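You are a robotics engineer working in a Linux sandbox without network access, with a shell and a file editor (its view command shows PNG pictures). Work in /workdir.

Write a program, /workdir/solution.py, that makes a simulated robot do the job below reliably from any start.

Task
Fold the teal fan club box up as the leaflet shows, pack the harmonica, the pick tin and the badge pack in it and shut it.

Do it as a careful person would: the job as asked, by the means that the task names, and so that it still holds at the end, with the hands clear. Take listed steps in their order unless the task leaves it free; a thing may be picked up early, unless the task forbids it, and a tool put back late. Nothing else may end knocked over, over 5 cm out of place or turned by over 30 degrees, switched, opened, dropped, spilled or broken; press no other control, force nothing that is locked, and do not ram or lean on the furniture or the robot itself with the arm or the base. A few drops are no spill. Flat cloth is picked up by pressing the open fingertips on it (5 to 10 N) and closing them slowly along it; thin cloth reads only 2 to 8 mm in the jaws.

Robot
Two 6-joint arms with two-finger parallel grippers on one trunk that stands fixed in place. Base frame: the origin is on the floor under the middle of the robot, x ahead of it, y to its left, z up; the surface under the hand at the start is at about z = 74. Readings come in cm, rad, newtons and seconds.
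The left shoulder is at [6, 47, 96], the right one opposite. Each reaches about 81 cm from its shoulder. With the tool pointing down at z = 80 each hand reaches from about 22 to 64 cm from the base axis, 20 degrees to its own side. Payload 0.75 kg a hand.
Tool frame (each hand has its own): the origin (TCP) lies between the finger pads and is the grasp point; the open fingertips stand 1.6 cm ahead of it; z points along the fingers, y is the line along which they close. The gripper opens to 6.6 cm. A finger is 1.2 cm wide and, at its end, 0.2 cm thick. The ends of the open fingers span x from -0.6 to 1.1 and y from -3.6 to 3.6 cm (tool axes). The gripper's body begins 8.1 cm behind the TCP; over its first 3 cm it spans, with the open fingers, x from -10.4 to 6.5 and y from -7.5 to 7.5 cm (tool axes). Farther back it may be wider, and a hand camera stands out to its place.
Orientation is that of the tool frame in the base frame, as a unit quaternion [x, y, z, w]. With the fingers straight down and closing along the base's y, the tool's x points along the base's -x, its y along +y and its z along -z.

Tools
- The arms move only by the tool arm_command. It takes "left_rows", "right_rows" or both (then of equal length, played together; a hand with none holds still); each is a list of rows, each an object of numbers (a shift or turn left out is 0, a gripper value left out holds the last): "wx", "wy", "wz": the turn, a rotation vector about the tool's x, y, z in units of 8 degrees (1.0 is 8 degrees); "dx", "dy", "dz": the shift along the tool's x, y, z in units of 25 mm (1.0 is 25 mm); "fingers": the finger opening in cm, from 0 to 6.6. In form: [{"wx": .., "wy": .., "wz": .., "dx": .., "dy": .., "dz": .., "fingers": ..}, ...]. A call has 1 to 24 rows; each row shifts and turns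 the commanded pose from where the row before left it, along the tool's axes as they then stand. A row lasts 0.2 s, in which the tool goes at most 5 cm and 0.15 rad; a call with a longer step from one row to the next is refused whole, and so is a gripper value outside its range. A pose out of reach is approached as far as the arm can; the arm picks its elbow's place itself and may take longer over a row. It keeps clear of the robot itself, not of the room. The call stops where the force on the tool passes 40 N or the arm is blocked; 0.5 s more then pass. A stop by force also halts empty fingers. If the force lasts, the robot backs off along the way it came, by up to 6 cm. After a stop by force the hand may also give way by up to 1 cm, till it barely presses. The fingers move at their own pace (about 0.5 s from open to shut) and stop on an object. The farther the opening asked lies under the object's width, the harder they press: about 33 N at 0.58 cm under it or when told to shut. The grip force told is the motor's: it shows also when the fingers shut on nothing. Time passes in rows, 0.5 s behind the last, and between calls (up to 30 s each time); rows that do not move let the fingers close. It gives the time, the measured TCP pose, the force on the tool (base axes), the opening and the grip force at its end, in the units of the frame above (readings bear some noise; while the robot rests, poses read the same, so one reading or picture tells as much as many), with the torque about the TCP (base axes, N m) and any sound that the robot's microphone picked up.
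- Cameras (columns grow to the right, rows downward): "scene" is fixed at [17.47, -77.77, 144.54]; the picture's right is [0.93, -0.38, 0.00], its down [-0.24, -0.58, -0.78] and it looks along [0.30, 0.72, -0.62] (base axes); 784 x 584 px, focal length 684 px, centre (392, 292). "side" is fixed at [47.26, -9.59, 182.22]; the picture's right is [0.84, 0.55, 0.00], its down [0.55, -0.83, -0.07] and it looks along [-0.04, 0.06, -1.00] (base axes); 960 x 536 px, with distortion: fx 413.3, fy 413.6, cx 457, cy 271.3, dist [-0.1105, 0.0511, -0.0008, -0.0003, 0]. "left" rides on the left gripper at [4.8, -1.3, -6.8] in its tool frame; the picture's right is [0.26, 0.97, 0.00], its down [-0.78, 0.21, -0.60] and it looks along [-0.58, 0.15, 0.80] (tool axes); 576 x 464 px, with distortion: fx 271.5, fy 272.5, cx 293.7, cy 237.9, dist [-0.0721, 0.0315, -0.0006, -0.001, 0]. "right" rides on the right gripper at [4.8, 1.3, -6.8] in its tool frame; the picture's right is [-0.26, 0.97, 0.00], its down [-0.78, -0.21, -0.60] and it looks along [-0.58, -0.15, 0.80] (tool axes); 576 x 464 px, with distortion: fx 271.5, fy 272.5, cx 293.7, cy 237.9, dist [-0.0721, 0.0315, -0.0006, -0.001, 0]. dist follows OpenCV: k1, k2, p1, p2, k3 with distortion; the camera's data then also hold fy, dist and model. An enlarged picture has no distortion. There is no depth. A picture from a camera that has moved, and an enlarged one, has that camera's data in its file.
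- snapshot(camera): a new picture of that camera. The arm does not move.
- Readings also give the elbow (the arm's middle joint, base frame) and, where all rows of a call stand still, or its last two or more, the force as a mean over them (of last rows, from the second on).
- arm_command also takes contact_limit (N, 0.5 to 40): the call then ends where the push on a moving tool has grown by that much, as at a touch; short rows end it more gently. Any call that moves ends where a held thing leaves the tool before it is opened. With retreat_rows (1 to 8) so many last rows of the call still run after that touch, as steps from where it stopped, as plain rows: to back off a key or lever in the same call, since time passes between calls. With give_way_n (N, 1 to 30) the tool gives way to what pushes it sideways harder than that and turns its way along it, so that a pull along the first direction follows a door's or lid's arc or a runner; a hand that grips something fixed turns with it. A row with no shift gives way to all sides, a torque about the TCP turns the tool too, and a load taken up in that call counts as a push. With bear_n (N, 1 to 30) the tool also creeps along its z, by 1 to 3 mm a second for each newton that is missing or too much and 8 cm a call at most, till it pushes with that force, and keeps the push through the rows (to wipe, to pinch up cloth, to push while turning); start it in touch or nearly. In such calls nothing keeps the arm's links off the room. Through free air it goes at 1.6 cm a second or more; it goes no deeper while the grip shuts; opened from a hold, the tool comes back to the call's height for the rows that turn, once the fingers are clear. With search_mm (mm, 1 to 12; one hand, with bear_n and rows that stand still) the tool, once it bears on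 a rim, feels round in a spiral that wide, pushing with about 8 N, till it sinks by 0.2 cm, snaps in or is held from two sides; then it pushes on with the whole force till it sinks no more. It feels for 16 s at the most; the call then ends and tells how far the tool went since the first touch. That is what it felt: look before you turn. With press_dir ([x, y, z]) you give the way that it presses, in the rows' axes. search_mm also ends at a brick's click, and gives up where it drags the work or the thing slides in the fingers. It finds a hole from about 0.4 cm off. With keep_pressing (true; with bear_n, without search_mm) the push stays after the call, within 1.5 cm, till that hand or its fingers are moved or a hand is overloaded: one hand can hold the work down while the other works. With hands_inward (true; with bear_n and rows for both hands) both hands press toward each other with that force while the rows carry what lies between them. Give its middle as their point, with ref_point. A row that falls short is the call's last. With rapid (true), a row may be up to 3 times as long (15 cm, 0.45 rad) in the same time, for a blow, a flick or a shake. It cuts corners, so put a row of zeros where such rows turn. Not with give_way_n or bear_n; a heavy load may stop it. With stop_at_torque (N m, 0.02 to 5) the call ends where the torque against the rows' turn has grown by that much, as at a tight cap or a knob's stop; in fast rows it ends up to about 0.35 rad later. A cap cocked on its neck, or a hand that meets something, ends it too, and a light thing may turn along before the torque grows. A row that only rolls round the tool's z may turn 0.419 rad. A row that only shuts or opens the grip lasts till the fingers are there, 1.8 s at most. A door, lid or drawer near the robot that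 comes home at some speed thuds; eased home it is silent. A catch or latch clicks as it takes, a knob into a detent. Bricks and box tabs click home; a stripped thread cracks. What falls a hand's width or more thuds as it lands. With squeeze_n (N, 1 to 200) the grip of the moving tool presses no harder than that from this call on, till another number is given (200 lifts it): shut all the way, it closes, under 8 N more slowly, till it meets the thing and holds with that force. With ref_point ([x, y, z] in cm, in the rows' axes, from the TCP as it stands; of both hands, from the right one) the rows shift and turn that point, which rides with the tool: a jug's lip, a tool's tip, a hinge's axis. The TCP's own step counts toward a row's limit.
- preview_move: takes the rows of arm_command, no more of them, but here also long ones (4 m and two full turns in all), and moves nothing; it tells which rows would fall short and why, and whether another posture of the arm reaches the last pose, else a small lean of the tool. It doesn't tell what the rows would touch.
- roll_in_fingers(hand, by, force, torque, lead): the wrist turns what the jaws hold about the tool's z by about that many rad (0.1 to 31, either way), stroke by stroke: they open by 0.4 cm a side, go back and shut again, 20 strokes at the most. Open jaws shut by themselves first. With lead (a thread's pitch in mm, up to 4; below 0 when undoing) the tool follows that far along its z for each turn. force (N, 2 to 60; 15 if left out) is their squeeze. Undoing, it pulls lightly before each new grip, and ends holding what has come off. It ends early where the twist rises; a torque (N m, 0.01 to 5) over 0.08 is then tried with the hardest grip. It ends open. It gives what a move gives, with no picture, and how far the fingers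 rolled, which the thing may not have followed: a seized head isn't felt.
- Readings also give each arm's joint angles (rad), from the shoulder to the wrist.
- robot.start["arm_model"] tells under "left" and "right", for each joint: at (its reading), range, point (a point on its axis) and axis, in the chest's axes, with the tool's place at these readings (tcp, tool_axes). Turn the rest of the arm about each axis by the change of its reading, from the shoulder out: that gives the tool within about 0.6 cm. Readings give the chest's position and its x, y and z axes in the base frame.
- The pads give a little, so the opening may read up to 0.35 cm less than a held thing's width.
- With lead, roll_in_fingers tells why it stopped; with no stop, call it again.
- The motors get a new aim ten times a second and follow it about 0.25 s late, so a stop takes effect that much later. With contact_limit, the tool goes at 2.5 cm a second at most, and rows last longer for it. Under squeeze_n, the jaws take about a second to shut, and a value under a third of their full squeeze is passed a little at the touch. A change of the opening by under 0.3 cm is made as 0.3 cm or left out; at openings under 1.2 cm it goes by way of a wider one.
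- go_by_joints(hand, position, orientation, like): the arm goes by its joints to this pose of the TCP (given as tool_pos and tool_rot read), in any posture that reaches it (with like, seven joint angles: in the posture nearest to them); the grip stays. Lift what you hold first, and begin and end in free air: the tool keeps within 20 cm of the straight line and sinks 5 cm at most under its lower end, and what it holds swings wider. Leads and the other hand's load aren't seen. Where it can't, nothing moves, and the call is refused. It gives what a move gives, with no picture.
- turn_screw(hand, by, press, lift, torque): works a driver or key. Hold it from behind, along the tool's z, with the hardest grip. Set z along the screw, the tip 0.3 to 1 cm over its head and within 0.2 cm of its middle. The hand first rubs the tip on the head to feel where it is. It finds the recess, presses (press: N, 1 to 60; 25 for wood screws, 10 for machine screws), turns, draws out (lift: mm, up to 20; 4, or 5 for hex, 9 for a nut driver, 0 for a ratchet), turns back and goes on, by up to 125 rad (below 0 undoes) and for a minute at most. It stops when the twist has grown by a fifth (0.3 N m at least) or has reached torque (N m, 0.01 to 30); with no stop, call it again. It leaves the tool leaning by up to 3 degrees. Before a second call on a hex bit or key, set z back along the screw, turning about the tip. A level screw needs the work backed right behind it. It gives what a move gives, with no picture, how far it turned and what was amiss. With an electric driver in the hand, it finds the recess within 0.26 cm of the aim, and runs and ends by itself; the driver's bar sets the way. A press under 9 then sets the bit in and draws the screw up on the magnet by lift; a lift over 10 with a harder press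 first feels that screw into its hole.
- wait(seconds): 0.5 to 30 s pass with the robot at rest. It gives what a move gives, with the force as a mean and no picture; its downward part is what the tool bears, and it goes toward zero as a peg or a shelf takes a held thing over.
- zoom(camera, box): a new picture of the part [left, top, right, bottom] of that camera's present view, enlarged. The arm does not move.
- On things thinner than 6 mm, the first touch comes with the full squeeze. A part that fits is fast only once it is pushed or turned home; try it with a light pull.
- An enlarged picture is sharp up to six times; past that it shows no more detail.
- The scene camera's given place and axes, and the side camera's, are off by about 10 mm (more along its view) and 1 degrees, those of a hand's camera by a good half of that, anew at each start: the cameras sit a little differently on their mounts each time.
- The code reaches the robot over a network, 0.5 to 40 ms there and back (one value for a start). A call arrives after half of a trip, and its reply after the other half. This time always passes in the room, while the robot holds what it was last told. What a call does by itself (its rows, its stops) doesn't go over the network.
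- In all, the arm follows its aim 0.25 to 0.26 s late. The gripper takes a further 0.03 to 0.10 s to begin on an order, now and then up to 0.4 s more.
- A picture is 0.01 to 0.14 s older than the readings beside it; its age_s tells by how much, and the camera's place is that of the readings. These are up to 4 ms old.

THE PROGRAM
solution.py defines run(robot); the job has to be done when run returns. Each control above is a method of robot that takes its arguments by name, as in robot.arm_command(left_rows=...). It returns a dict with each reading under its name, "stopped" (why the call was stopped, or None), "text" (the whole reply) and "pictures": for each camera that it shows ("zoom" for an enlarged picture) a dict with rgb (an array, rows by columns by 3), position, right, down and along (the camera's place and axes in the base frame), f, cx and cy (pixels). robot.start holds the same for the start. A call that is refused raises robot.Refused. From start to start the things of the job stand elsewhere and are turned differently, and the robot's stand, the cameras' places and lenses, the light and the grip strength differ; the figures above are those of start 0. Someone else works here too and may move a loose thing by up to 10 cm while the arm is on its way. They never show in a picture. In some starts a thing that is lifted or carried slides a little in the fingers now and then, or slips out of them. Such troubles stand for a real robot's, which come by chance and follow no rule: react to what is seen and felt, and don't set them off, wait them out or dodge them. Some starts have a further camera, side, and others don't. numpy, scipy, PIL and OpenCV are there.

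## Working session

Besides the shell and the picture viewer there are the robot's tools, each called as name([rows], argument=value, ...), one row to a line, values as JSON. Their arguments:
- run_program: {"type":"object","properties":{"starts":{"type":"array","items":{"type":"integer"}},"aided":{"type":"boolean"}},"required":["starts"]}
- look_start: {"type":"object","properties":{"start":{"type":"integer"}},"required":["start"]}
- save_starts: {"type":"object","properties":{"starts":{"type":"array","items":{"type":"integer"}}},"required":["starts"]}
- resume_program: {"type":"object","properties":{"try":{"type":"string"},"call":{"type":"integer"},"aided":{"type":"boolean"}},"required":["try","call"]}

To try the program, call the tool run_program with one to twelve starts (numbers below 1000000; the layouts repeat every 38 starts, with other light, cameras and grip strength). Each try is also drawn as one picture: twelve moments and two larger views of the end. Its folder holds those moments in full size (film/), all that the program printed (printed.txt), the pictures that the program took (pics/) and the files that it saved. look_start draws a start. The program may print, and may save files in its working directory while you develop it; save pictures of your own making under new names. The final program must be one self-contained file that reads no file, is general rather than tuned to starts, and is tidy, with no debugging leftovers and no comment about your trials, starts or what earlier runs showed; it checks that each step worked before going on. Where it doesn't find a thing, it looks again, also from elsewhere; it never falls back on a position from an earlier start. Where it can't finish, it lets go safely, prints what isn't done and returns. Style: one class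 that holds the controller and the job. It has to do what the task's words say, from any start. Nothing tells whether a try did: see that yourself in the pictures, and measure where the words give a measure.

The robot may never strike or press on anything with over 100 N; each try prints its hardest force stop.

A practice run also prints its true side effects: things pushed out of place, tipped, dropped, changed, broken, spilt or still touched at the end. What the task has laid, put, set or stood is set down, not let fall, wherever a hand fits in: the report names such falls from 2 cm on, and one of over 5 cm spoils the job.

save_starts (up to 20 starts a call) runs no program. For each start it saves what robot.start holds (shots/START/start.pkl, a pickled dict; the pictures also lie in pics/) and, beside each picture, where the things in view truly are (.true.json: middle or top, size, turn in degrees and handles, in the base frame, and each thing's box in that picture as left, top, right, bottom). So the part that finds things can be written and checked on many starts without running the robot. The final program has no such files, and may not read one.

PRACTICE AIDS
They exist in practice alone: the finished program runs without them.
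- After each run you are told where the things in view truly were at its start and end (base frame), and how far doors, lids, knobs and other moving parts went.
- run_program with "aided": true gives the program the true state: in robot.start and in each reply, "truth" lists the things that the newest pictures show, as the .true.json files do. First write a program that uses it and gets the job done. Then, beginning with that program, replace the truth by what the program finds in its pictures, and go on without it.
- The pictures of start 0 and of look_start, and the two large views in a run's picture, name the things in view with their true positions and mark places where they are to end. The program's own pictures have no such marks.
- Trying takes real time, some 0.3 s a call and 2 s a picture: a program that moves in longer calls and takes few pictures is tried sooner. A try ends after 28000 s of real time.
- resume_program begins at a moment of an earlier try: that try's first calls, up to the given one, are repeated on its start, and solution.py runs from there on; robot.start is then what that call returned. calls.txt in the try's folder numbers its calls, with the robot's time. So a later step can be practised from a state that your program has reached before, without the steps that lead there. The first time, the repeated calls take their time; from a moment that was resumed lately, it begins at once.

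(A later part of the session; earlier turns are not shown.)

```bash
cd /workdir; cat src/b_core.py
```

```text
# Layout of the estimate: box (x, y, yaw), fold angles, joint and camera-mount errors of each
# arm, errors of the fixed cameras, and the jitter of the newest picture.
BOX, FOLDS = slice(0, 3), slice(3, 17)
ERRORS = {"left": slice(17, 29), "right": slice(29, 41), "scene": slice(41, 47), "side": slice(47, 53)}
JITTER = slice(53, 59)
ARM_SPREAD = [0.015, 0.015, 0.015, 0.05, 0.05, 0.05] + [0.45] * 3 + [0.01] * 3
FIXED_SPREAD = [1.2, 1.2, 2.0, 0.018, 0.018, 0.018]
JITTER_SPREAD = np.array([0.04] * 3 + [0.002] * 3)
JOINTS = [0, 1, 3, 4, 5, 6]
STIFFNESS = np.array([60, 240, 260, 70, 300, 30])  # of the joints, N m per rad
# Silhouette of a finger in the tool frame (y from its inner tip), as straight pieces.
FINGER_LINES = np.array([[(1.32, 1.34, -0.9), (0.8, 0.2, 1.67)], [(0.55, 0.01, 1.67), (-0.17, 0.0, 1.67)],
                         [(-0.17, 0.0, 1.67), (-1.11, 0.26, -0.9)]])


class BoxPacker:
    def __init__(self, robot):
        self.robot = robot
        self.reading = robot.start
        self.arms = {}
        for hand in HANDS:
            model = robot.start["arm_model"][hand]
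            self.arms[hand] = {
                "rest": np.array(model["at"])[JOINTS],
                "range": np.array(model["range"])[JOINTS],
                "points": np.array(model["point"])[JOINTS] + robot.start["chest position"],
                "axes": np.array([unit(model["axis"][k]) for k in JOINTS]),
                "tool": frame(Rotation.from_matrix(np.transpose(model["tool_axes"])).as_matrix(),
                              np.add(model["tcp"], robot.start["chest position"]))}
        self.mount = {hand: inverse(self.read_pose(hand)) @ read_picture(robot.start["pictures"][hand])["pose"]
                      for hand in HANDS}
        self.command = {hand: self.read_pose(hand) for hand in HANDS}
        self.aim = {hand: self.read_joints(hand) for hand in HANDS}
        self.slack = {hand: np.zeros(6) for hand in HANDS}
        self.learnt = {hand: np.zeros((2, 6)) for hand in HANDS}
        self.fixed_cameras = [name for name in ("scene", "side") if name in robot.start["pictures"]]
        self.holding = dict.fromkeys(HANDS)
        self.shown = 0
        self.state = np.zeros(59)
        self.state[BOX] = 40, -12, 0
        self.cover = np.diag(np.square([3, 3, 4] + [0.3] * 14 + ARM_SPREAD * 2 + FIXED_SPREAD * 2 + [1] * 6))

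    # ------------------------------------------------------------ kinematics

    def read_pose(self, hand):
        return frame(Rotation.from_quat(self.reading[hand + "_tool_rot"]).as_matrix(),
                     self.reading[hand + "_tool_pos"])

    def read_joints(self, hand):
        return np.array(self.reading[hand + "_joint angles"])[JOINTS]

    def forward(self, hand, joints):
        """Tool pose and Jacobian at these joint angles."""
        arm, chain, points, axes = self.arms[hand], np.eye(4), [], []
        for point, axis, angle in zip(arm["points"], arm["axes"], joints - arm["rest"]):
            points.append(carry(chain, point))
            axes.append(chain[:3, :3] @ axis)
            chain = chain @ about(point, turn(axis * angle))
        tool = chain @ arm["tool"]
        return tool, np.hstack([np.cross(axes, tool[:3, 3] - points), axes]).T

    def solve(self, hand, pose, seed):
        """Joint angles near seed that reach pose, or None."""
        joints = seed.copy()
        for _ in range(30):
            tool, jacobian = self.forward(hand, joints)
            miss = np.r_[pose[:3, 3] - tool[:3, 3], rotvec(pose[:3, :3] @ tool[:3, :3].T)]
            if abs(miss[:3]).max() < 0.002 and abs(miss[3:]).max() < 1e-4:
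                return joints
            step = np.linalg.lstsq(jacobian, miss, rcond=None)[0]
            joints += step * min(1, 0.4 / abs(step).max())
            joints[2] = max(joints[2], 0.2)
        return None

    def joint_errors(self, hand):
        return self.state[ERRORS[hand]][:6]

    def tool(self, hand):
        """Where the tool truly is."""
        joints = self.read_joints(hand)
        return (self.forward(hand, joints + self.joint_errors(hand))[0] @ inverse(self.forward(hand, joints)[0])
                @ self.read_pose(hand))

    def posture(self, hand, pose):
        """True joint angles for pose with the elbow up and the wrist unflipped, or None if out of range."""
        arm = self.arms[hand]
        wrist = carry(pose, [0, 0, -20]) - arm["points"][1]
        home = arm["points"][4] - arm["points"][1]
        swing = np.radians(wrap(np.degrees(np.arctan2(wrist[1], wrist[0]) - np.arctan2(home[1], home[0]))))
        seed = np.array([arm["rest"][0] + swing * arm["axes"][0, 2], 0.6, 1.2, 0, 1.3, 0])
        start = self.forward(hand, seed)[0]
        seed[5] += np.radians(wrap(lean_and_spin(pose[:3, :3])[1] - lean_and_spin(start[:3, :3])[1])) \
            * np.sign(arm["axes"][5, 2])
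        joints = self.solve(hand, pose, seed)
        if joints is None:
            return None
        joints[5] = np.radians(wrap(np.degrees(joints[5])))
        return joints if self.in_range(hand, joints, 0.12) and joints[2] > 0.4 else None

    def in_range(self, hand, joints, margin):
        low, high = self.arms[hand]["range"].T
        return ((joints - self.joint_errors(hand) > low + margin) & (joints - self.joint_errors(hand) < high - margin)).all()

    # ------------------------------------------------------------ motion

    def play(self, rows, **options):
        """Send rows ({hand: list}) in calls of at most 24."""
        count = max(map(len, rows.values()))
        for first in range(0, count, 24):
            part = {hand + "_rows": (some + [{"dx": 0}] * (count - len(some)))[first:first + 24]
                    for hand, some in rows.items()}
            self.reading = self.robot.arm_command(**part, **options)
            if self.reading["stopped"]:
                self.after_stop()
                return False
            if "out of reach" in self.reading["text"]:
                raise Hitch("a pose was out of reach")
        return True

    def after_stop(self):
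        """A stop makes both arms hold where they are: take note, and let a hand that pins the box bear on again."""
        holding, self.holding = self.holding, dict.fromkeys(HANDS)
        for hand in HANDS:
            self.aim[hand], self.slack[hand] = self.read_joints(hand), np.zeros(6)
            self.command[hand] = self.forward(hand, self.aim[hand] + self.softness(hand, self.aim[hand]).mean(0))[0]
        for hand, hold in holding.items():
            if hold:
                self.pin(hand, *hold)

    def rows_to(self, hand, joints):
        """Rows that take the commanded pose to these read joint angles."""
        goal, rows = self.forward(hand, joints)[0], []
        whole = inverse(self.command[hand]) @ goal
        count = int(max(np.linalg.norm(whole[:3, 3]) / 4.9, np.linalg.norm(rotvec(whole[:3, :3])) / 0.148)) + 1
        for left in range(count, 0, -1):
            rest = inverse(self.command[hand]) @ goal
            shift, spin = rest[:3, 3] / left, rotvec(rest[:3, :3]) / left
            rows.append(dict(zip(("dx", "dy", "dz", "wx", "wy", "wz"), map(float, np.r_[shift / 2.5, np.degrees(spin) / 8]))))
            self.command[hand] = self.command[hand] @ twist(np.r_[shift, spin])
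        return rows

    def trace(self, hand, poses, pace):
        """True joint angles, one set a row, along straight lines through poses."""
        joints = self.aim[hand] + self.joint_errors(hand)
        last, track = self.forward(hand, joints)[0], []
        for pose in poses:
            (lean_a, spin_a), (lean_b, spin_b) = lean_and_spin(last[:3, :3]), lean_and_spin(pose[:3, :3])
            spin = wrap(spin_b - spin_a)
            limit = self.arms[hand]["range"][5, 1]
            end = self.posture(hand, pose)
            if end is not None and abs(end[5] - joints[5] - np.radians(spin) * np.sign(self.arms[hand]["axes"][5, 2])) > limit:
                spin -= 360 * np.sign(spin)
            swing = np.radians(np.hypot(np.linalg.norm(lean_b - lean_a), spin))
            count = int(max(np.linalg.norm(pose[:3, 3] - last[:3, 3]) / pace, swing / min(0.13, 0.08 * pace))) + 1
            for share in np.arange(1, count + 1) / count:
                step = frame(attitude(lean_a + share * (lean_b - lean_a), spin_a + share * spin),
                             last[:3, 3] + share * (pose[:3, 3] - last[:3, 3]))
                joints = self.solve(hand, step, joints)
                if joints is None or not self.in_range(hand, joints, 0.03):
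                    raise Hitch(f"the {hand} hand cannot reach {np.round(step[:3, 3], 1)}")
                track.append(joints)
            last = pose
        return track

    def softness(self, hand, joints):
        """The lead that each joint needs over its aim while it turns down, and while it turns up."""
        wrist = carry(self.forward(hand, joints)[0], [0, 0, -14]) - self.arms[hand]["points"][1]
        load = np.hypot(*wrist[:2]) / 50
        sag = np.radians([0, -1.0 * load, -0.45, 0, -0.05, 0])
        drag = np.radians([0.16, 0.35 + 0.45 * load, 0.36, 0.12, 0.18, 0.15])
        return np.array([sag - drag, sag + drag]) + self.learnt[hand]

    def rows_at(self, hand, joints, force=np.zeros(3)):
        """Rows to these read joint angles, led for friction and for a force (N, base axes) to be exerted."""
        self.aim[hand] = joints
        low, high = self.softness(hand, joints)
        lead = (low + high + self.slack[hand] * (high - low)) / 2
        lead += self.forward(hand, joints)[1][:3].T @ force / 100 / STIFFNESS
        return self.rows_to(hand, joints + lead)

    def rows_for(self, hand, poses, pace=3.0, fingers=None, force=np.zeros(3), firm=False):
        """Rows through true poses.  If firm, the shoulder's friction is never counted on to help with the force."""
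        rows = []
        for joints in self.trace(hand, poses, pace):
            joints = joints - self.joint_errors(hand)
            self.slack[hand] = np.clip(self.slack[hand] + (joints - self.aim[hand]) / np.radians(0.12), -1, 1)
            if firm:
                self.slack[hand][1] = 1
            rows += self.rows_at(hand, joints, force)
        if fingers is not None:
            rows[0]["fingers"] = float(fingers)
        return rows

    def move(self, hand, poses, pace=3.0, fingers=None, rest=0, press=0, push=(0, 0), firm=False, may_stop=False,
             **options):
        """Go through poses, bearing down with press newtons and along u, v with push."""
        self.holding[hand] = None
        rows = self.rows_for(hand, poses, pace, fingers, self.box()[:3, :3] @ [*push, -press], firm)
        arrived = self.play({hand: rows + [{"dx": 0}] * rest}, **options)
        if not arrived and not may_stop:
            raise Hitch(f"the {hand} hand was stopped")
        return arrived

    def pin(self, hand, pose, press):
        if not self.move(hand, [pose], 0.5, rest=1, press=press, may_stop=True):
            press *= 0.7
            self.move(hand, [pose], 0.5, rest=1, press=press)
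        self.holding[hand] = pose, press

    def lag(self, hand):
        """From the TCP to its aim, in base axes."""
        return self.forward(hand, self.aim[hand])[0][:3, 3] - self.read_pose(hand)[:3, 3]

    def settle(self, hand, tolerance=0.1):
        """In free air, work off what friction has left between the tool and its aim."""
        for _ in range(4):
            if np.linalg.norm(self.lag(hand)) < tolerance:
                break
            miss = self.aim[hand] - self.read_joints(hand)
            self.learnt[hand] += 0.8 * miss * [self.slack[hand] == -1, self.slack[hand] == 1]
            self.slack[hand] = np.where(abs(miss) > 0.001, np.sign(miss), self.slack[hand])
            self.play({hand: self.rows_at(hand, self.aim[hand]) + [{"dx": 0}]})

    def synchronise(self, hand):
        """In free air, make the robot's commanded pose a known one."""
        self.aim[hand], self.slack[hand] = self.read_joints(hand), np.zeros(6)
        self.learnt[hand] = np.zeros((2, 6))
        pose = self.forward(hand, self.aim[hand] + self.softness(hand, self.aim[hand]).mean(0))[0]
        self.reading = self.robot.go_by_joints(hand=hand, position=pose[:3, 3].tolist(),
                                               orientation=Rotation.from_matrix(pose[:3, :3]).as_quat().tolist())
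        self.command[hand] = pose

    def grip(self, hand, opening, rows=3, **options):
        self.play({hand: [{"fingers": float(opening)}] * rows}, **options)

    def width(self, hand):
        return self.reading[hand + "_grip_width"]

    def squeeze(self, hand):
        return self.reading[hand + "_grasp_force"]

    # ------------------------------------------------------------ the estimate

    def box(self, state=None):
        x, y, yaw = (self.state if state is None else state)[BOX]
        return frame(rot(Z, yaw), (x, y, TABLE + HALF))

    def fold(self, name):
        return self.state[3 + CREASES.index(name)]

    def frames(self, state=None):
        state = self.state if state is None else state
        return panel_frames(self.box(state), state[FOLDS])

    def forget(self, index, spread, value=None):
        """Widen one entry of the estimate, after something may have moved it."""
        self.cover[index, index] += spread ** 2
        if value is not None:
            self.state[index] = value

    def expect(self, name, angle, spread):
        k = 3 + CREASES.index(name)
        self.cover[k], self.cover[:, k] = 0, 0
        self.forget(k, spread, angle)

    def doubt(self, name):
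        k = 3 + CREASES.index(name)
        return np.sqrt(self.cover[k, k])

    def loosen_box(self, shift, yaw):
        for index, spread in enumerate((shift, shift, yaw)):
            self.forget(index, spread)

    def camera(self, picture, state=None):
        """Where the camera of this picture truly was."""
        state = self.state if state is None else state
        name, pose = picture["camera"], picture["pose"]
        errors = state[ERRORS[name]]
        if name in HANDS:
            joints = picture["joints"]
            pose = self.forward(name, joints + errors[:6])[0] @ inverse(self.forward(name, joints)[0]) @ pose
        return pose @ twist(errors[-6:])

    def label(self, name, data):
        picture = dict(read_picture(data), camera=name)
        if name in HANDS:
            picture["joints"] = self.read_joints(name)
        return picture

    def snap(self, name):
        return self.label(name, self.robot.snapshot(camera=name)["pictures"][name])

    def slopes(self, picture, state, points, normals, panels):
        """Derivatives, by the state, of where points on the panels fall along the pixel normals."""
        pose = self.camera(picture, state) @ twist(state[JITTER])
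        here = project(picture, pose, points)
        pull = np.column_stack([((project(picture, pose, points + 1e-3 * axis) - here) * normals).sum(1) / 1e-3
                                for axis in np.eye(3)])
        moment = np.cross(points, pull)
        slopes, frames = np.zeros((len(points), len(state))), self.frames(state)
        slopes[:, :2] = pull[:, :2]
        slopes[:, 2] = np.radians(np.cross(points - frames[0, :3, 3], pull)[:, 2])
        for k, name in enumerate(CREASES):
            point, axis = carry(frames[k + 1], PANELS[name][1]), frames[k + 1, :3, :3] @ PANELS[name][2]
            slopes[:, 3 + k] = np.radians(np.cross(points - point, pull) @ axis) * CARRIES[k, panels]
        for k in np.r_[ERRORS[picture["camera"]], JITTER]:
            nudged = state.copy()
            nudged[k] += 1e-5
            change = (self.camera(picture, nudged) @ twist(nudged[JITTER]) @ inverse(pose) - np.eye(4)) / 1e-5
            slopes[:, k] = -pull @ change[:3, 3] - moment @ change[(2, 0, 1), (1, 2, 0)]
        return slopes

    def fit(self, picture, prior, cover, state, wanted):
        """Refine state on the wanted edges.  Gives the state and its covariance."""
        trust = np.linalg.inv(cover)
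        for shrink in (1, 0.7, 0.45, 0.3, 0.18, 0.1, 0, 0):
            index, local, pixels, normals = visible_edges(
                picture, self.camera(picture, state) @ twist(state[JITTER]), self.frames(state), wanted)
            if len(index) < 12:
                return prior, cover
            panels = EDGE_PANEL[index]

            def placed(guess):
                own = self.frames(guess)[panels]
                return np.einsum("nij,nj->ni", own[:, :3, :3], local) + own[:, :3, 3]

            slopes = self.slopes(picture, state, placed(state), normals, panels)
            width = np.sqrt(np.einsum("ni,ij,nj->n", slopes, cover, slopes))
            reach = np.maximum(3.0, shrink * np.minimum(50, 2.2 * width))
            found, offset = match_outline(picture, pixels, normals, reach)
            found &= abs(offset - slopes @ (prior - state)) < 3.5 * width + 2
            if found.sum() < 12:
                return prior, cover
            goal = pixels + offset[:, None] * normals
            for sharpness in (3, 5, 8):
                scale = np.maximum(0.7, reach / sharpness)
                pose = self.camera(picture, state) @ twist(state[JITTER])
                miss = ((project(picture, pose, placed(state)) - goal) * normals).sum(1)
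                weight = found / (1 + (miss / scale) ** 2) / (2 * scale) ** 2
                total = trust + slopes.T @ (slopes * weight[:, None])
                state = state - np.linalg.solve(total, slopes.T @ (weight * miss) + trust @ (state - prior))
        return state, np.linalg.inv(total)

    def search_folds(self, picture, pose, state, group, spreads, wanted):
        """The angles of a group of creases that the picture bears out best, and their votes."""
        entries, step = np.add(group, 3), 1.0 + len(group)
        ranges = [np.arange(max(0, middle - 3 * spread), min(180, middle + 3 * spread), step)
                  for middle, spread in zip(state[entries], spreads)]
        best, guess = (None, -np.inf), state.copy()
        for angles in itertools.product(*ranges):
            guess[entries] = angles
            votes = edge_votes(picture, *visible_edges(picture, pose, self.frames(guess), wanted)[2:])
            votes -= 0.5 * (((guess - state)[entries] / spreads) ** 2).sum()
            if votes > best[1]:
                best = angles, votes
        return best

    def track(self, picture):
        """Fit the estimate to the card's edges in a picture.  False, and no change, if the picture belies it."""
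        prior, cover = self.state.copy(), self.cover.copy()
        prior[JITTER], cover[JITTER], cover[:, JITTER] = 0, 0, 0
        cover[JITTER, JITTER] = np.diag(JITTER_SPREAD ** 2)
        spread = np.sqrt(np.diag(cover)[FOLDS])
        doubtful = spread > 5

        def known():
            return ~CARRIES[doubtful].any(0)[EDGE_PANEL]

        state, new_cover = self.fit(picture, prior, cover, prior, known())
        pose = self.camera(picture, state) @ twist(state[JITTER])
        found_one = False
        for k, name in enumerate(CREASES):
            if not doubtful[k] or CARRIES[:k, k + 1][doubtful[:k]].any():
                continue
            group = [k] + [n for n in range(k + 1, len(CREASES)) if doubtful[n] and CREASES[n] == SEARCHED_WITH.get(name)]
            doubtful[group] = False
            angles, votes = self.search_folds(picture, pose, state, group, spread[group], known() & CARRIES[k][EDGE_PANEL])
            doubtful[group] = votes < 4 * len(group) ** 2
            if not doubtful[k]:
                state, found_one, entries = state.copy(), True, np.add(group, 3)
                state[entries] = prior[entries] = angles
                cover[entries], cover[:, entries] = 0, 0
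                cover[entries, entries] = 3 ** 2
        if found_one:
            state, new_cover = self.fit(picture, prior, cover, state, known())
        pose = self.camera(picture, state) @ twist(state[JITTER])
        self.shown, belied = agreement(picture, *visible_edges(picture, pose, self.frames(state), known())[2:])
        if belied > 8 + 0.5 * self.shown:
            return False
        self.state, self.cover = state, new_cover
        return True

    def sight_fingers(self, picture):
        """Correct the hand camera's mount from where the open fingers show in its picture."""
        hand = picture["camera"]
        shares = np.linspace(0.15, 0.85, 6)[:, None, None]
        way = np.tile(FINGER_LINES[:, 1] - FINGER_LINES[:, 0], (6, 1))
        points = (FINGER_LINES[:, 0] + shares * way[:3]).reshape(-1, 3) + [0, self.reading[hand + "_grip_width"] / 2, 0]
        points, way = np.vstack([points, points * (1, -1, 1)]), np.vstack([way, way * (1, -1, 1)])
        columns = np.r_[ERRORS[hand]][6:]
        prior, trust = self.state.copy(), np.linalg.inv(self.cover)

        def pixels_of(places, errors):
            return project(picture, self.mount[hand] @ twist(errors), places)

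        state = prior.copy()
        for reach in (12, 8, 5, 3, 3):
            pixels = pixels_of(points, state[columns])
            normals = (pixels_of(points + 0.01 * way, state[columns]) - pixels)[:, ::-1] * (-1, 1)
            normals *= (np.sign(points[:, 1]) / np.linalg.norm(normals, axis=1))[:, None]
            steps = np.arange(-reach - 6, reach + 6.01, 0.5)
            green = colours_at(picture, pixels[:, None] + steps[None, :, None] * normals[:, None])[..., 1]
            offset, score = best_peak(np.gradient(gaussian_filter1d(green, 1.0, axis=1), axis=1),
                                      np.roll(green, -4, 1) > 1.5 * np.roll(green, 4, 1), steps, reach)
            if (score > 1).mean() < 0.7:
                return False
            slopes = np.zeros((len(points), len(state)))
            slopes[:, columns] = np.column_stack([((pixels_of(points, state[columns] + 1e-5 * nudge) - pixels)
                                                   * normals).sum(1) / 1e-5 for nudge in np.eye(6)])
            weight = (score > 1) / (1 + (2 * offset / reach) ** 2) / 2.5 ** 2
            total = trust + slopes.T @ (slopes * weight[:, None])
            state = state + np.linalg.solve(total, slopes.T @ (weight * offset) - trust @ (state - prior))
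        self.state, self.cover = state, np.linalg.inv(total)
        return True

    def place(self, point, lean=(0, 0), spin=0, part=(0.25, 0, TIP)):
        """The TCP pose that brings a part of the tool to a point; point, lean and spin are in the box frame."""
        return self.box() @ frame(attitude(lean, spin), point) @ frame(origin=np.negative(part))

    def locate_box(self, pictures, yaws):
        """Find the box, folded as estimated, anywhere on the table."""
        corners = [carry(pose, np.column_stack([PANELS[name][3], np.zeros(len(PANELS[name][3]))]))
                   for name, pose in zip(NAMES, panel_frames(np.eye(4), self.state[FOLDS]))]
        maps = [(teal_evidence(from_above(picture, self.camera(picture), TABLE)),
                 self.box()[:3, 3] - self.camera(picture)[:3, 3]) for picture in pictures]
        scores = np.array([sum(silhouette_score(evidence, corners, view, yaw) for evidence, view in maps) for yaw in yaws])
        best, row, column = np.unravel_index(scores.argmax(), scores.shape)
        self.cover[BOX], self.cover[:, BOX] = 0, 0
        self.state[BOX] = *MAP_XY[row, column], yaws[best]
        self.loosen_box(2.5, 4)
```

```bash
cd /workdir; cat src/c_job.py
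```

```text
    # ------------------------------------------------------------ looking

    def look(self, camera):
        """Correct the estimate by a new picture, also where the box has been shifted a little."""
        picture = self.snap(camera)
        for shift in (0, 1.2, 2.5):
            self.loosen_box(shift, 2.5 * shift)
            if self.track(picture):
                return
        raise Hitch("the box is not as expected")

    def tip(self, hand, side=0):
        """Box-frame place of the fingertip on that side of the tool, or of the point between both."""
        return carry(inverse(self.box()) @ self.tool(hand), (0.25, side * self.width(hand) / 2, TIP))

    def park(self, hand):
        sign = 1 if hand == "left" else -1
        high = self.tool(hand)
        high[2, 3] = max(high[2, 3], TABLE + 16)
        self.move(hand, [high, frame(attitude((0, 0), -20 * sign), (30, 30 * sign, 100))])

    def hop(self, hand, pose, fingers=None, height=9):
        """Go to a pose by way of a height (of the fingertips) that is clear of the box."""
        way = [self.tool(hand), pose.copy()]
        if np.linalg.norm(way[0][:2, 3] - pose[:2, 3]) < 1 and abs(rotvec(way[0][:3, :3] @ pose[:3, :3].T)).max() < 0.1:
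            way = []
        for point in way:
            point[2, 3] = max(point[2, 3], TABLE + height + TIP)
        self.move(hand, way + [pose], fingers=fingers, rest=1)

    def inspect(self, hand, spot, spin, lean=(0, 0), height=11):
        self.hop(hand, self.place((*spot, height), lean, spin))
        return self.look(hand)

    def survey(self):
        """Find the blank, and learn each arm's errors by seeing it from several postures."""
        pictures = [self.label(name, self.robot.start["pictures"][name]) for name in self.fixed_cameras + list(HANDS)]
        self.locate_box(pictures, np.arange(-84, 85, 3))
        for picture in pictures:
            self.track(picture)
        for hand in HANDS:
            self.synchronise(hand)
        self.park("left")
        self.study("right", [(-6, -6, 88, (0, 0), 0), (-6, 4, 86, (15, 15), -60), (-4, -12, 84, (25, -10), 40),
                             (-8, -2, 84, (-10, 20), 110), (-4, -14, 88, (0, 0), 170), (-8, 6, 83, (0, 30), 60)])

    def study(self, hand, views):
        x, y = self.state[:2]
        for ahead, aside, z, lean, spin in views:
            self.move(hand, [frame(attitude(lean, spin), (np.clip(x + ahead, 30, 42), y + aside, z))], fingers=OPEN, rest=2)
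            self.look(hand)
        self.sight_fingers(self.snap(hand))

    # ------------------------------------------------------------ holding and sliding the box

    def bear_on(self, hand, pose, press):
        """Come down onto the card with the tool at pose, and bear on it."""
        self.move(hand, [frame(origin=0.6 * Z) @ pose], pace=1.5, rest=1)
        self.settle(hand, 0.15)
        self.pin(hand, pose, press)

    def lift_off(self, hand, height=8):
        pose = self.tool(hand)
        self.move(hand, [frame(origin=0.6 * Z) @ pose], pace=0.5)
        self.move(hand, [frame(origin=height * Z) @ pose])

    def slide_box(self, x, y, yaw=0, spot=(0, -3), lean=(0, 6), spin=90):
        """Press the open right fingertips on the floor and slide the box to a place."""
        goal = np.array([x, y, yaw])
        for attempt in range(8):
            self.hop("right", self.place((*spot, 7), lean, spin), OPEN)
            self.look("right")
            start = self.state[BOX].copy()
            if (abs(goal - start) < np.multiply((0.9, 0.9, 5), 1 + attempt / 3)).all():
                return
            hold = self.place((*spot, 0.25), lean, spin)
            self.bear_on("right", hold, 8)
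            grasp, hold = inverse(self.box()) @ self.tool("right"), inverse(self.box()) @ hold
            shares = np.linspace(0, 1, 9)[1:, None] ** (1, 0.6 if y < start[1] else 1.6, 1)
            way = (goal - start)[:2] @ self.box()[:2, :2]
            self.move("right", [self.box(start + share * (goal - start)) @ hold for share in shares], 1.0,
                      press=12, push=6 * way / max(1, np.linalg.norm(way)), rest=1, may_stop=True)
            moved = self.tool("right") @ inverse(grasp)
            self.state[BOX] = *moved[:2, 3], np.degrees(np.arctan2(moved[1, 0], moved[0, 0]))
            self.loosen_box(0.8, 3)
            self.lift_off("right", 4)
        raise Trouble("the box could not be slid into reach")

    # ------------------------------------------------------------ folding with one hand

    def astride(self, spot, out, spin, roll, width):
        """The pose with the inner fingertip on a spot; a positive roll lifts the finger that lies towards out."""
        inner = -np.sign(polar(spin + 90) @ out)
        part = (0.25, inner * (width / 2 + 0.25 * (roll > 0)), TIP)
        return self.place((*(spot - 0.25 * (roll > 0) * out), 0.17), roll * out, spin, part)

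    def land_astride(self, spot, out, spin, tilt, opening):
        self.hop("right", frame(origin=4 * Z) @ self.astride(spot, out, spin, tilt, opening), opening)
        self.look("right")
        self.bear_on("right", self.astride(spot, out, spin, tilt, opening), 10)

    def pinch_and_roll(self, out, spin, span, angle, most, limit):
        """Shut the jaws on a panel's edge, roll about the inner fingertip and let go.  Gives the angle reached."""
        inner = -np.sign(polar(spin + 90) @ out)
        opening, squeeze = (span - 0.5) * (angle < 4), 6 if angle < 25 else 12
        self.grip("right", opening, 7, squeeze_n=squeeze)
        self.note("closed")
        spot, width = self.tip("right", inner)[:2], self.width("right")
        if self.squeeze("right") < 2 or width < 0.12:
            return None
        angle = 82 if width < 1 else max(angle + 6, np.degrees(np.arccos(min(1, width / span))))
        roll = np.clip(limit - angle, 5, most)
        self.move("right", [self.astride(spot, out, spin, 0, width)], 0.8, press=15, push=-4 * out, firm=True, may_stop=True)
        self.grip("right", opening, 2, squeeze_n=squeeze + 3)
        self.move("right", [self.astride(spot, out, spin, roll, width)], 0.8, press=15, push=-4 * out, firm=True, may_stop=True)
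        self.note("rolled")
        if self.squeeze("right") < 2 or self.width("right") < 0.12:
            angle = None
        spot, width = self.tip("right", inner)[:2] + 0.25 * out, self.width("right")
        wide = min(OPEN, max(width + 1, span * polar(springback((angle or 0) + roll))[0] + 1.5))
        self.move("right", [self.astride(spot, out, spin, roll / 2, width)], 1.2, press=10, may_stop=True)
        self.move("right", [self.astride(spot, out, spin, max(0, roll / 2 - 4), wide), self.astride(spot, out, spin, 0, wide)],
                  1.2, wide, press=9, may_stop=True)
        self.note("rest")
        return angle and angle + roll

    def ratchet(self, name, crease, out, spin, span, goal, inset=1.1):
        """With the right hand alone, work a panel up off the table till it rests at goal degrees or more."""
        for tilt in (-2.2, -2.8, -1.7, -2.2, -3.4, -2.2, -1.2, -2.8, -2.2, -4):
            angle = self.fold(name)
            self.land_astride(crease - inset * out, out, spin, tilt * (angle < 4), min(OPEN, span + inset + 0.5))
            for most in (24, 48, 48, 48, 48)[int(angle >= 4):]:
                reached = self.pinch_and_roll(out, spin, span, angle, most, goal / 0.6 + 30)
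                angle = springback(reached) if reached else angle
                if not reached or angle >= goal:
                    break
            self.grip("right", OPEN)
            self.loosen_box(1.2, 3)
            self.expect(name, angle, 14)
            self.lift_off("right")
            self.synchronise("right")
            self.inspect("right", crease - 4 * out, spin)
            self.note("lifted")
            if self.doubt(name) < 4 and self.fold(name) > goal - 3:
                return
        raise Trouble(f"the {name} panel could not be raised")

    def raise_side(self, name):
        out = np.array([SIGN[name], 0.0])
        self.ratchet(name, 8.15 * out, out, 90, 5.0, 60)

    # ------------------------------------------------------------ folding with both hands

    def hold_down(self, hand, spot, lean, spin, opening=0, press=16):
        """Pin the box to the table with the fingertips."""
        self.hop(hand, self.place((*spot, 6), lean, spin), opening)
        self.look(hand)
        self.bear_on(hand, self.place((*spot, 0.25), lean, spin), press)

    def panel(self, name, angles):
        """A panel's frame within the box frame, with some fold angles changed."""
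        state = self.state.copy()
        for crease, angle in angles.items():
            state[3 + CREASES.index(crease)] = angle
        return inverse(self.box()) @ self.frames(state)[NAMES.index(name)]

    def touching(self, panel, point, depth, lean, spin, finger=0, opening=0):
        """The pose in which the last depth cm of a finger (0: both, shut) touch a panel's outer face, the tip over point."""
        normal = attitude(lean, spin).T @ panel[:3, 2]
        corners = np.array([(a * (0.5 + 0.37 * t), b, -t) for t in (0, depth) for a in (-1, 1)
                            for b in (np.multiply((0.1 * t, 0.2 + 0.44 * t), finger) if finger else
                                      np.multiply((-1, 1), 0.2 + 0.44 * t))])
        return self.place(carry(panel, (*point, -HALF - (corners @ normal).max())), lean, spin,
                          (0.25, finger * opening / 2, TIP))

    def measure(self, hand, names, views):
        """Look from one view (spot, spin, lean) after another till these folds have been seen."""
        for spot, spin, lean in views:
            self.hop(hand, self.place((*spot, 11), lean, spin), OPEN)
            self.look(hand)
            if max(map(self.doubt, names)) < 4:
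                return True
        return False

    def set_side(self, name):
        """Bend a side over as far as its ears allow and hold it there, so that it springs back to upright."""
        sign = SIGN[name]

        def at(angle):
            lean = (-np.interp(angle, (70, 130), (8, 0)) * (name == "far"), 10)
            return self.touching(self.panel(name, {name: angle}), (sign * 12, -2), 1.2, lean, -90)

        for last in (143, 147, 151):
            first = self.fold(name) - 16
            self.hop("right", frame(origin=7 * Z) @ at(first))
            self.look("right")
            self.grip("right", 0, 1)
            self.move("right", [at(first)], 1.5)
            self.move("right", [at(angle) for angle in np.linspace(first, last, 12)], 1.2, press=6, push=(-5 * sign, 0), may_stop=True)
            self.reading = self.robot.wait(seconds=8)
            self.note("pushed")
            self.move("right", [at(angle) for angle in np.linspace(last - 10, 70, 8)], 1.5)
            self.lift_off("right", 6)
            self.loosen_box(0.3, 1.5)
            self.expect(name, 80, 8)
            for end in ("front", "back"):
                self.expect(f"{name} {end} ear", -2, 4.5)
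            seen = self.measure("right", [name], [((sign * 3, -3), -90, (0, 12)), ((0, -6), -90, (10 * sign, 12))])
            self.note("side")
            self.est()
            if seen and self.fold(name) > 78:
                return
        raise Trouble(f"the {name} side does not stay upright")

    def fold_ear(self, side, end):
        """Push an ear round with one fingertip, low down so that its side stays upright."""
        name, sign, way, opening = f"{side} {end} ear", SIGN[side], SIGN[end], 3.4
        if end == "back":
            hand, tries, rest = "right", (141, 146, 150), 60
            views = [((sign * 5, -5), -90, (0, 12)), ((sign * 2, -3), -90, (10 * sign, 12))]
        else:
            hand, tries, rest = "left", (143, 147, 151), 52
            views = [((sign * 5, 13), 20, (15, -28)), ((sign * 3, 15), 90, (15, -28))]

        def at(angle):
            stretch = np.interp(angle, (35, 85), (0, 1)) * (name == "far front ear")
            return self.touching(self.panel(name, {name: angle}), (sign * (9.0 + stretch), way * 12.7), 2.5,
                                 (15 * stretch, -34 * way), -90 * way + sign * way * np.clip(angle - 100, 0, 33), sign * way, opening)

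        for last in tries:
            first = self.fold(name)
            aside = 1.8 * self.box()[:3, :3] @ (polar(first) * (sign, way) @ [X, Y])
            self.hop(hand, frame(origin=8 * Z + aside) @ at(first), opening)
            self.look(hand)
            self.move(hand, [frame(origin=5 * Z + aside) @ at(first)], 1.5, rest=1)
            self.settle(hand, 0.2)
            self.move(hand, [frame(origin=aside) @ at(first)], 1.5, rest=1)
            self.note("down", hand)
            self.move(hand, [at(angle) for angle in np.linspace(first, 40, 4)], 1.0, rest=1)
            self.note("third", hand)
            self.move(hand, [at(angle) for angle in np.linspace(40, 80, 4)[1:]], 1.0, rest=1)
            self.note("half", hand)
            self.move(hand, [at(angle) for angle in np.linspace(80, last, 6)[1:]], 1.0, rest=1)
            self.note("pushed", hand)
            self.reading = self.robot.wait(seconds=8)
            self.note("pushed", hand)
            self.move(hand, [at(angle) for angle in np.linspace(last, 45, 5)[1:]], 1.5)
            self.lift_off(hand, 7)
            self.loosen_box(0.3, 1.5)
            self.expect(name, 45, 22)
            self.expect(side, self.fold(side), 3)
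            seen = self.measure(hand, [name], views)
            self.note("ear", hand)
            self.est()
            if seen and self.fold(name) > rest:
                return
        raise Trouble(f"the {name} does not stay folded in")

    def on_side(self, name, angle, v=-1.0, reach=2.7):
        """The pose in which the jaws lie along a side that stands at angle."""
        sign = SIGN[name]
        return self.place((sign * (8.15 + reach * polar(angle)[0]), v, reach * polar(angle)[1]), (sign * (angle - 90), 0), -90)

    def straighten(self, name):
        """Pinch a side and bring it back upright."""
        angle = self.fold(name)
        self.hop("right", frame(origin=5 * Z) @ self.on_side(name, angle), 4)
        self.look("right")
        self.move("right", [self.on_side(name, angle)], 1.5, rest=1)
        self.settle("right")
        self.grip("right", 0, 6, squeeze_n=15)
        self.note("pinched")
        self.move("right", [self.on_side(name, 99)], 0.8, rest=2)
        self.note("tilted")
        self.grip("right", 3)
        self.lift_off("right", 7)
        self.note("straight")
        self.loosen_box(0.4, 1.5)
        self.expect(name, 81, 4)

    def jaw(self, v, w, lean, opening, side):
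        """The left hand's pose, jaws across the front wall, with the inner (side -1) or outer fingertip at v, w."""
        return self.place((0, v, w), (0, -lean), 0, (0.25, side * opening / 2, TIP))

    def raise_front(self):
        """Take the inner wall by its faces and swing the front wall up with it."""
        def on_arc(front):
            return (8.66, 0) + 5.66 * polar(front) + 2.8 * polar(54)

        self.hold_down("right", (0, -3), (0, 25), -90, 0, 20)
        self.hop("left", self.jaw(*on_arc(0) + 8 * polar(54), 36, 0, 0), OPEN)
        self.look("left")
        self.est()
        self.move("left", [self.jaw(*on_arc(0), 36, 0, 0)], 1.2, 5.4, 1)
        self.note("astride", "left")
        self.grip("left", 0, 6, squeeze_n=14)
        self.note("pinched", "left")
        self.move("left", [self.jaw(*on_arc(front), 36, 0, 0) for front in range(10, 61, 10)], 0.8, rest=1)
        self.note("lifted", "left")
        arc = [self.jaw(*(8.66, 0) + 4.0 * polar(angle), 36, OPEN, 1) for angle in range(15, 106, 10)]
        self.grip("left", 3, 1)
        self.move("left", [self.jaw(v, w, 36, OPEN, 1) for v, w in ((17.5, 4), (17, 1.4), (14.5, 0.8))], 1.2, OPEN)
        self.note("under", "left")
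        self.move("left", arc, 1.0, rest=1)
        self.note("up", "left")
        self.move("left", arc[:1:-1] + [self.jaw(*(8.66, 0) + 16 * polar(42), 36, OPEN, 1)], 1.5)
        self.note("off", "left")
        self.lift_off("right", 4)
        self.expect("front", 45, 12)
        self.expect("inner", 32, 10)
        self.expect("top", 2, 2)
        for side in ("near", "far"):
            self.expect(side, self.fold(side) - 4, 6)
            self.expect(side + " front ear", 82, 4)
        self.measure("left", ["front", "inner"], [((-3, 19), 0, (15, -25)), ((3, 19), 90, (10, -25))])
        self.est()

    def lock_front(self):
        """Roll the inner wall over the ears with one fingertip, while the other stays behind the front wall."""
        def spot(front, top, inner):
            return carry(self.panel("inner", {"front": front, "top": top, "inner": inner}), (0, 18.2, -HALF))[1:]

        def jaw(tip, lean, opening, aside=0):
            return self.place((-3.9 * (aside > 0), *tip), *lean_and_spin(rot(X, -lean) @ attitude((aside, 0), 0)), (0.25, -opening / 2, TIP))

        self.hold_down("right", (0, -5), (0, 25), -90, 0, 18)
        first = spot(*(self.fold(name) for name in ("front", "top", "inner")))
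        self.hop("left", jaw(first + (3, 3), 42, 5.3), 5.3)
        self.look("left")
        self.est()
        self.move("left", [jaw(first + (1.5, 0), 42, 5.3)], 1.0, rest=1)
        self.settle("left", 0.15)
        for angles in ((60, 2, 35), (80, 3, 38), (87, 5, 46), (89, 10, 65), (90, 11, 85), (90, 11, 100), (90, 11, 116), (90, 22, 120), (90, 35, 120), (90, 47, 121), (90, 56, 121)):
            tip = spot(*angles)
            span = (9.2, 1.4) - tip
            lean, opening = np.clip(np.degrees(np.arctan2(-span[1], span[0])), 0, 42), min(5.3, np.linalg.norm(span))
            for _ in range(3):
                if self.move("left", [jaw(tip, lean, opening)], 0.6, opening, rest=2, squeeze_n=200, press=3 * (sum(angles) > 180), may_stop=True):
                    break
            self.note(f"B {angles} {self.tip('left', -1)[1:]} {self.tip('left', 1)[1:]}", "left")
        self.move("left", [jaw((7.75, 1.5), 0, 1.2)], 0.6, 1.2, rest=2, may_stop=True)
        self.move("left", [jaw((7.75, 1.5), 0, 1.2, 20)], 0.6, 1.2, rest=2, may_stop=True)
        self.note("pinched", "left")
        for name, angle in (("front", 90), ("top", 52), ("inner", 122), ("near", 87), ("far", 87), ("near front ear", 90), ("far front ear", 90)):
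            self.expect(name, angle, 2)
        self.loosen_box(0.2, 0.6)
        self.lift_off("right", 9)
        self.checkpoint("pinched")
        self.press_ridge()

    def press_ridge(self):
        def at(w):
            return self.place((5.8, 8.6, w), (-28, 30), -90)

        self.move("right", [self.place((6, 0, 8), (-28, 30), -90)], fingers=OPEN, rest=1)
        self.look("right")
        self.est()
        self.grip("right", 0, 1)
        self.move("right", [at(7)], 1.5, rest=1)
        self.move("right", [at(6.3)], 1.5, rest=1)
        self.settle("right")
        self.note("over")
        for press in (6, 12, 18, 24):
            self.move("right", [at(5.1)], 0.5, rest=2, press=press, may_stop=True)
            self.note(f"press {press}")
        self.grip("left", 0, 4, squeeze_n=12)
        self.note("squeezed", "left")
        self.grip("left", 3)
        self.note("opened", "left")
        self.move("right", [at(7), self.place((6, 0, 8), (-28, 30), -90)], 1.5)
        self.note("off")

    def on_panel(self, name, angles, point, spin, askew=0):
        """The pose in which the jaws lie along a panel, the fingertips at a point of the flat blank."""
        upright = rot(Z, askew) @ rot(PANELS[name][2], -90) @ attitude((0, 0), spin)
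        return self.box() @ self.panel(name, angles) @ frame(upright, (*point, 0)) @ frame(origin=(-0.25, 0, -TIP))

    def crimp(self, name, crease, out, spin, inset):
        """With one fingertip pinning the card, bend a standing panel right over with the other, and hold it there."""
        spot = crease - inset * out
        self.land_astride(spot, out, spin, 0, OPEN)
        self.move("right", [self.astride(spot, out, spin, 25, OPEN)], 1.0, press=10, push=-4 * out, firm=True, may_stop=True)
        self.note("leant")
        for opening in (5.5, 4.4, 3.5, 2.8, 2.3, 1.9):
            self.move("right", [self.astride(spot, out, spin, 25, opening)], 0.3, opening, 1, press=15, push=-5 * out, firm=True, may_stop=True, squeeze_n=22)
            self.note("crimp")
        self.reading = self.robot.wait(seconds=8)
        self.note("held")
        for opening in (3.5, 5, OPEN):
            self.move("right", [self.astride(spot, out, spin, 25 * (OPEN - opening) / 3.1, opening)], 0.8, opening, press=10, may_stop=True)
        self.lift_off("right", 7)
        self.note("crimped")
        self.loosen_box(0.8, 2)
        self.expect(name, 81, 6)
        self.inspect("right", crease - 4 * out, spin)
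        self.est()

    def steer(self, x, y, yaw=0, name="near", v=0.0):
        """Pinch a standing side with the right hand and bring the box to a place."""
        def at(angle):
            return self.on_panel(name, {name: angle}, (SIGN[name] * 10.4, v), -90)

        goal = np.array([x, y, yaw])
        for attempt in range(6):
            self.hop("right", frame(origin=6 * Z) @ at(max(80, self.fold(name))), OPEN)
            self.look("right")
            start = self.state[BOX].copy()
            if (abs(goal - start) < np.multiply((0.8, 0.8, 2.5), 1 + attempt / 3)).all():
                return
            hold = at(max(80, self.fold(name)))
            self.move("right", [hold], 1.5, rest=1)
            self.settle("right")
            self.grip("right", 0, 6, squeeze_n=25)
            self.note("pinched")
            hold = inverse(self.box()) @ hold
            self.move("right", [self.box(start + share * (goal - start)) @ hold for share in np.linspace(0, 1, 7)[1:]], 1.0, rest=2)
            self.settle("right", 0.2)
            self.note("steered")
            self.state[BOX] = goal
            self.loosen_box(0.8, 3)
            self.grip("right", 4)
            self.lift_off("right", 5)
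        raise Trouble("the box could not be brought into reach")

    def raise_back(self):
        """Take the flap by its faces and swing the lid and the back wall up with it."""
        def at(back):
            flap = np.interp(back, (0, 50, 88), (first, 66, 30))
            return self.on_panel("flap", {"back": back, "lid": back / 11, "flap": flap}, (-2, -31.8), 0)

        self.park("right")
        self.hold_down("left", (0, 0), (5, -20), 0, 0, 18)
        first = self.fold("flap")
        self.hop("right", at(0) @ frame(origin=-5 * Z), 4.5)
        self.look("right")
        first = self.fold("flap")
        self.move("right", [at(0)], 1.5, rest=1)
        self.settle("right")
        self.grip("right", 0, 6, squeeze_n=14)
        self.note("pinched")
        for a, b in ((0, 30), (30, 60), (60, 88)):
            self.move("right", [at(back) for back in np.linspace(a, b, 5)[1:]], 1.2, rest=1)
            self.note("lifted")
        self.reading = self.robot.wait(seconds=8)
        self.move("right", [at(back) for back in np.linspace(88, 50, 5)[1:]], 1.5, rest=1)
        self.note("lowered")
        self.grip("right", 5)
        self.move("right", [at(50) @ frame(origin=-6 * Z)], 1.5)
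        self.note("let go")
        self.reading = self.robot.wait(seconds=5)
        self.note("later")

    def shut(self):
        """Swing the lid over with the right hand, tuck the flap in with the left, and press the lid home."""
        def on_lid(back, lid, reach):
            lean = np.interp(back + lid, (50, 110, 160), (30, 20, 15))
            return self.touching(self.panel("lid", {"back": back, "lid": lid}), (0, -13.66 - reach), 1.8, (0, lean), -90)

        def tip(v, w):
            return self.place((0, v, w), (0, -42), 0)

        self.hop("left", tip(8.3, 9), 0)
        self.bear_on("left", tip(8.3, 5.3), 10)
        self.note("ridge", "left")
        back, lid = self.fold("back"), self.fold("lid")
        behind = frame(origin=-2.5 * self.box()[:3, 1]) @ on_lid(back, lid, 14.3)
        self.hop("right", behind, OPEN, 25)
        self.note("behind")
        for b, l, reach in ((back, lid, 14.3), (50, 20, 14.3), (65, 25, 14.3), (80, 28, 14), (88, 31, 11), (90, 40, 9)):
            self.move("right", [on_lid(b, l, reach)], 1.2, rest=1)
            self.note(f"lid {b} {l}")
        self.move("left", [tip(8.6, 6), tip(10.5, 5.6), tip(9.2, 3)], 1.0)
        for l in (47, 54, 62, 70):
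            self.move("right", [on_lid(90, l, 9)], 0.8, rest=1)
            self.note(f"lid {l}")
        self.move("left", [tip(12, 4), tip(12, 7.5), tip(9, 7.5), tip(6.8, 7.2)], 0.8, rest=1)
        self.note("tucked", "left")
        for l in (75, 80):
            self.move("right", [on_lid(90, l, 9)], 0.5, rest=1)
            self.note(f"lid {l}")
        self.move("left", [tip(12, 7)], 1.0)
        self.note("left off", "left")
        self.move("right", [on_lid(90, 90, 9)], 0.5, rest=1, press=6)
        self.note("home")
        self.reading = self.robot.wait(seconds=8)
        self.lift_off("right", 8)
        self.note("free")
        self.reading = self.robot.wait(seconds=10)
        self.note("later")
```

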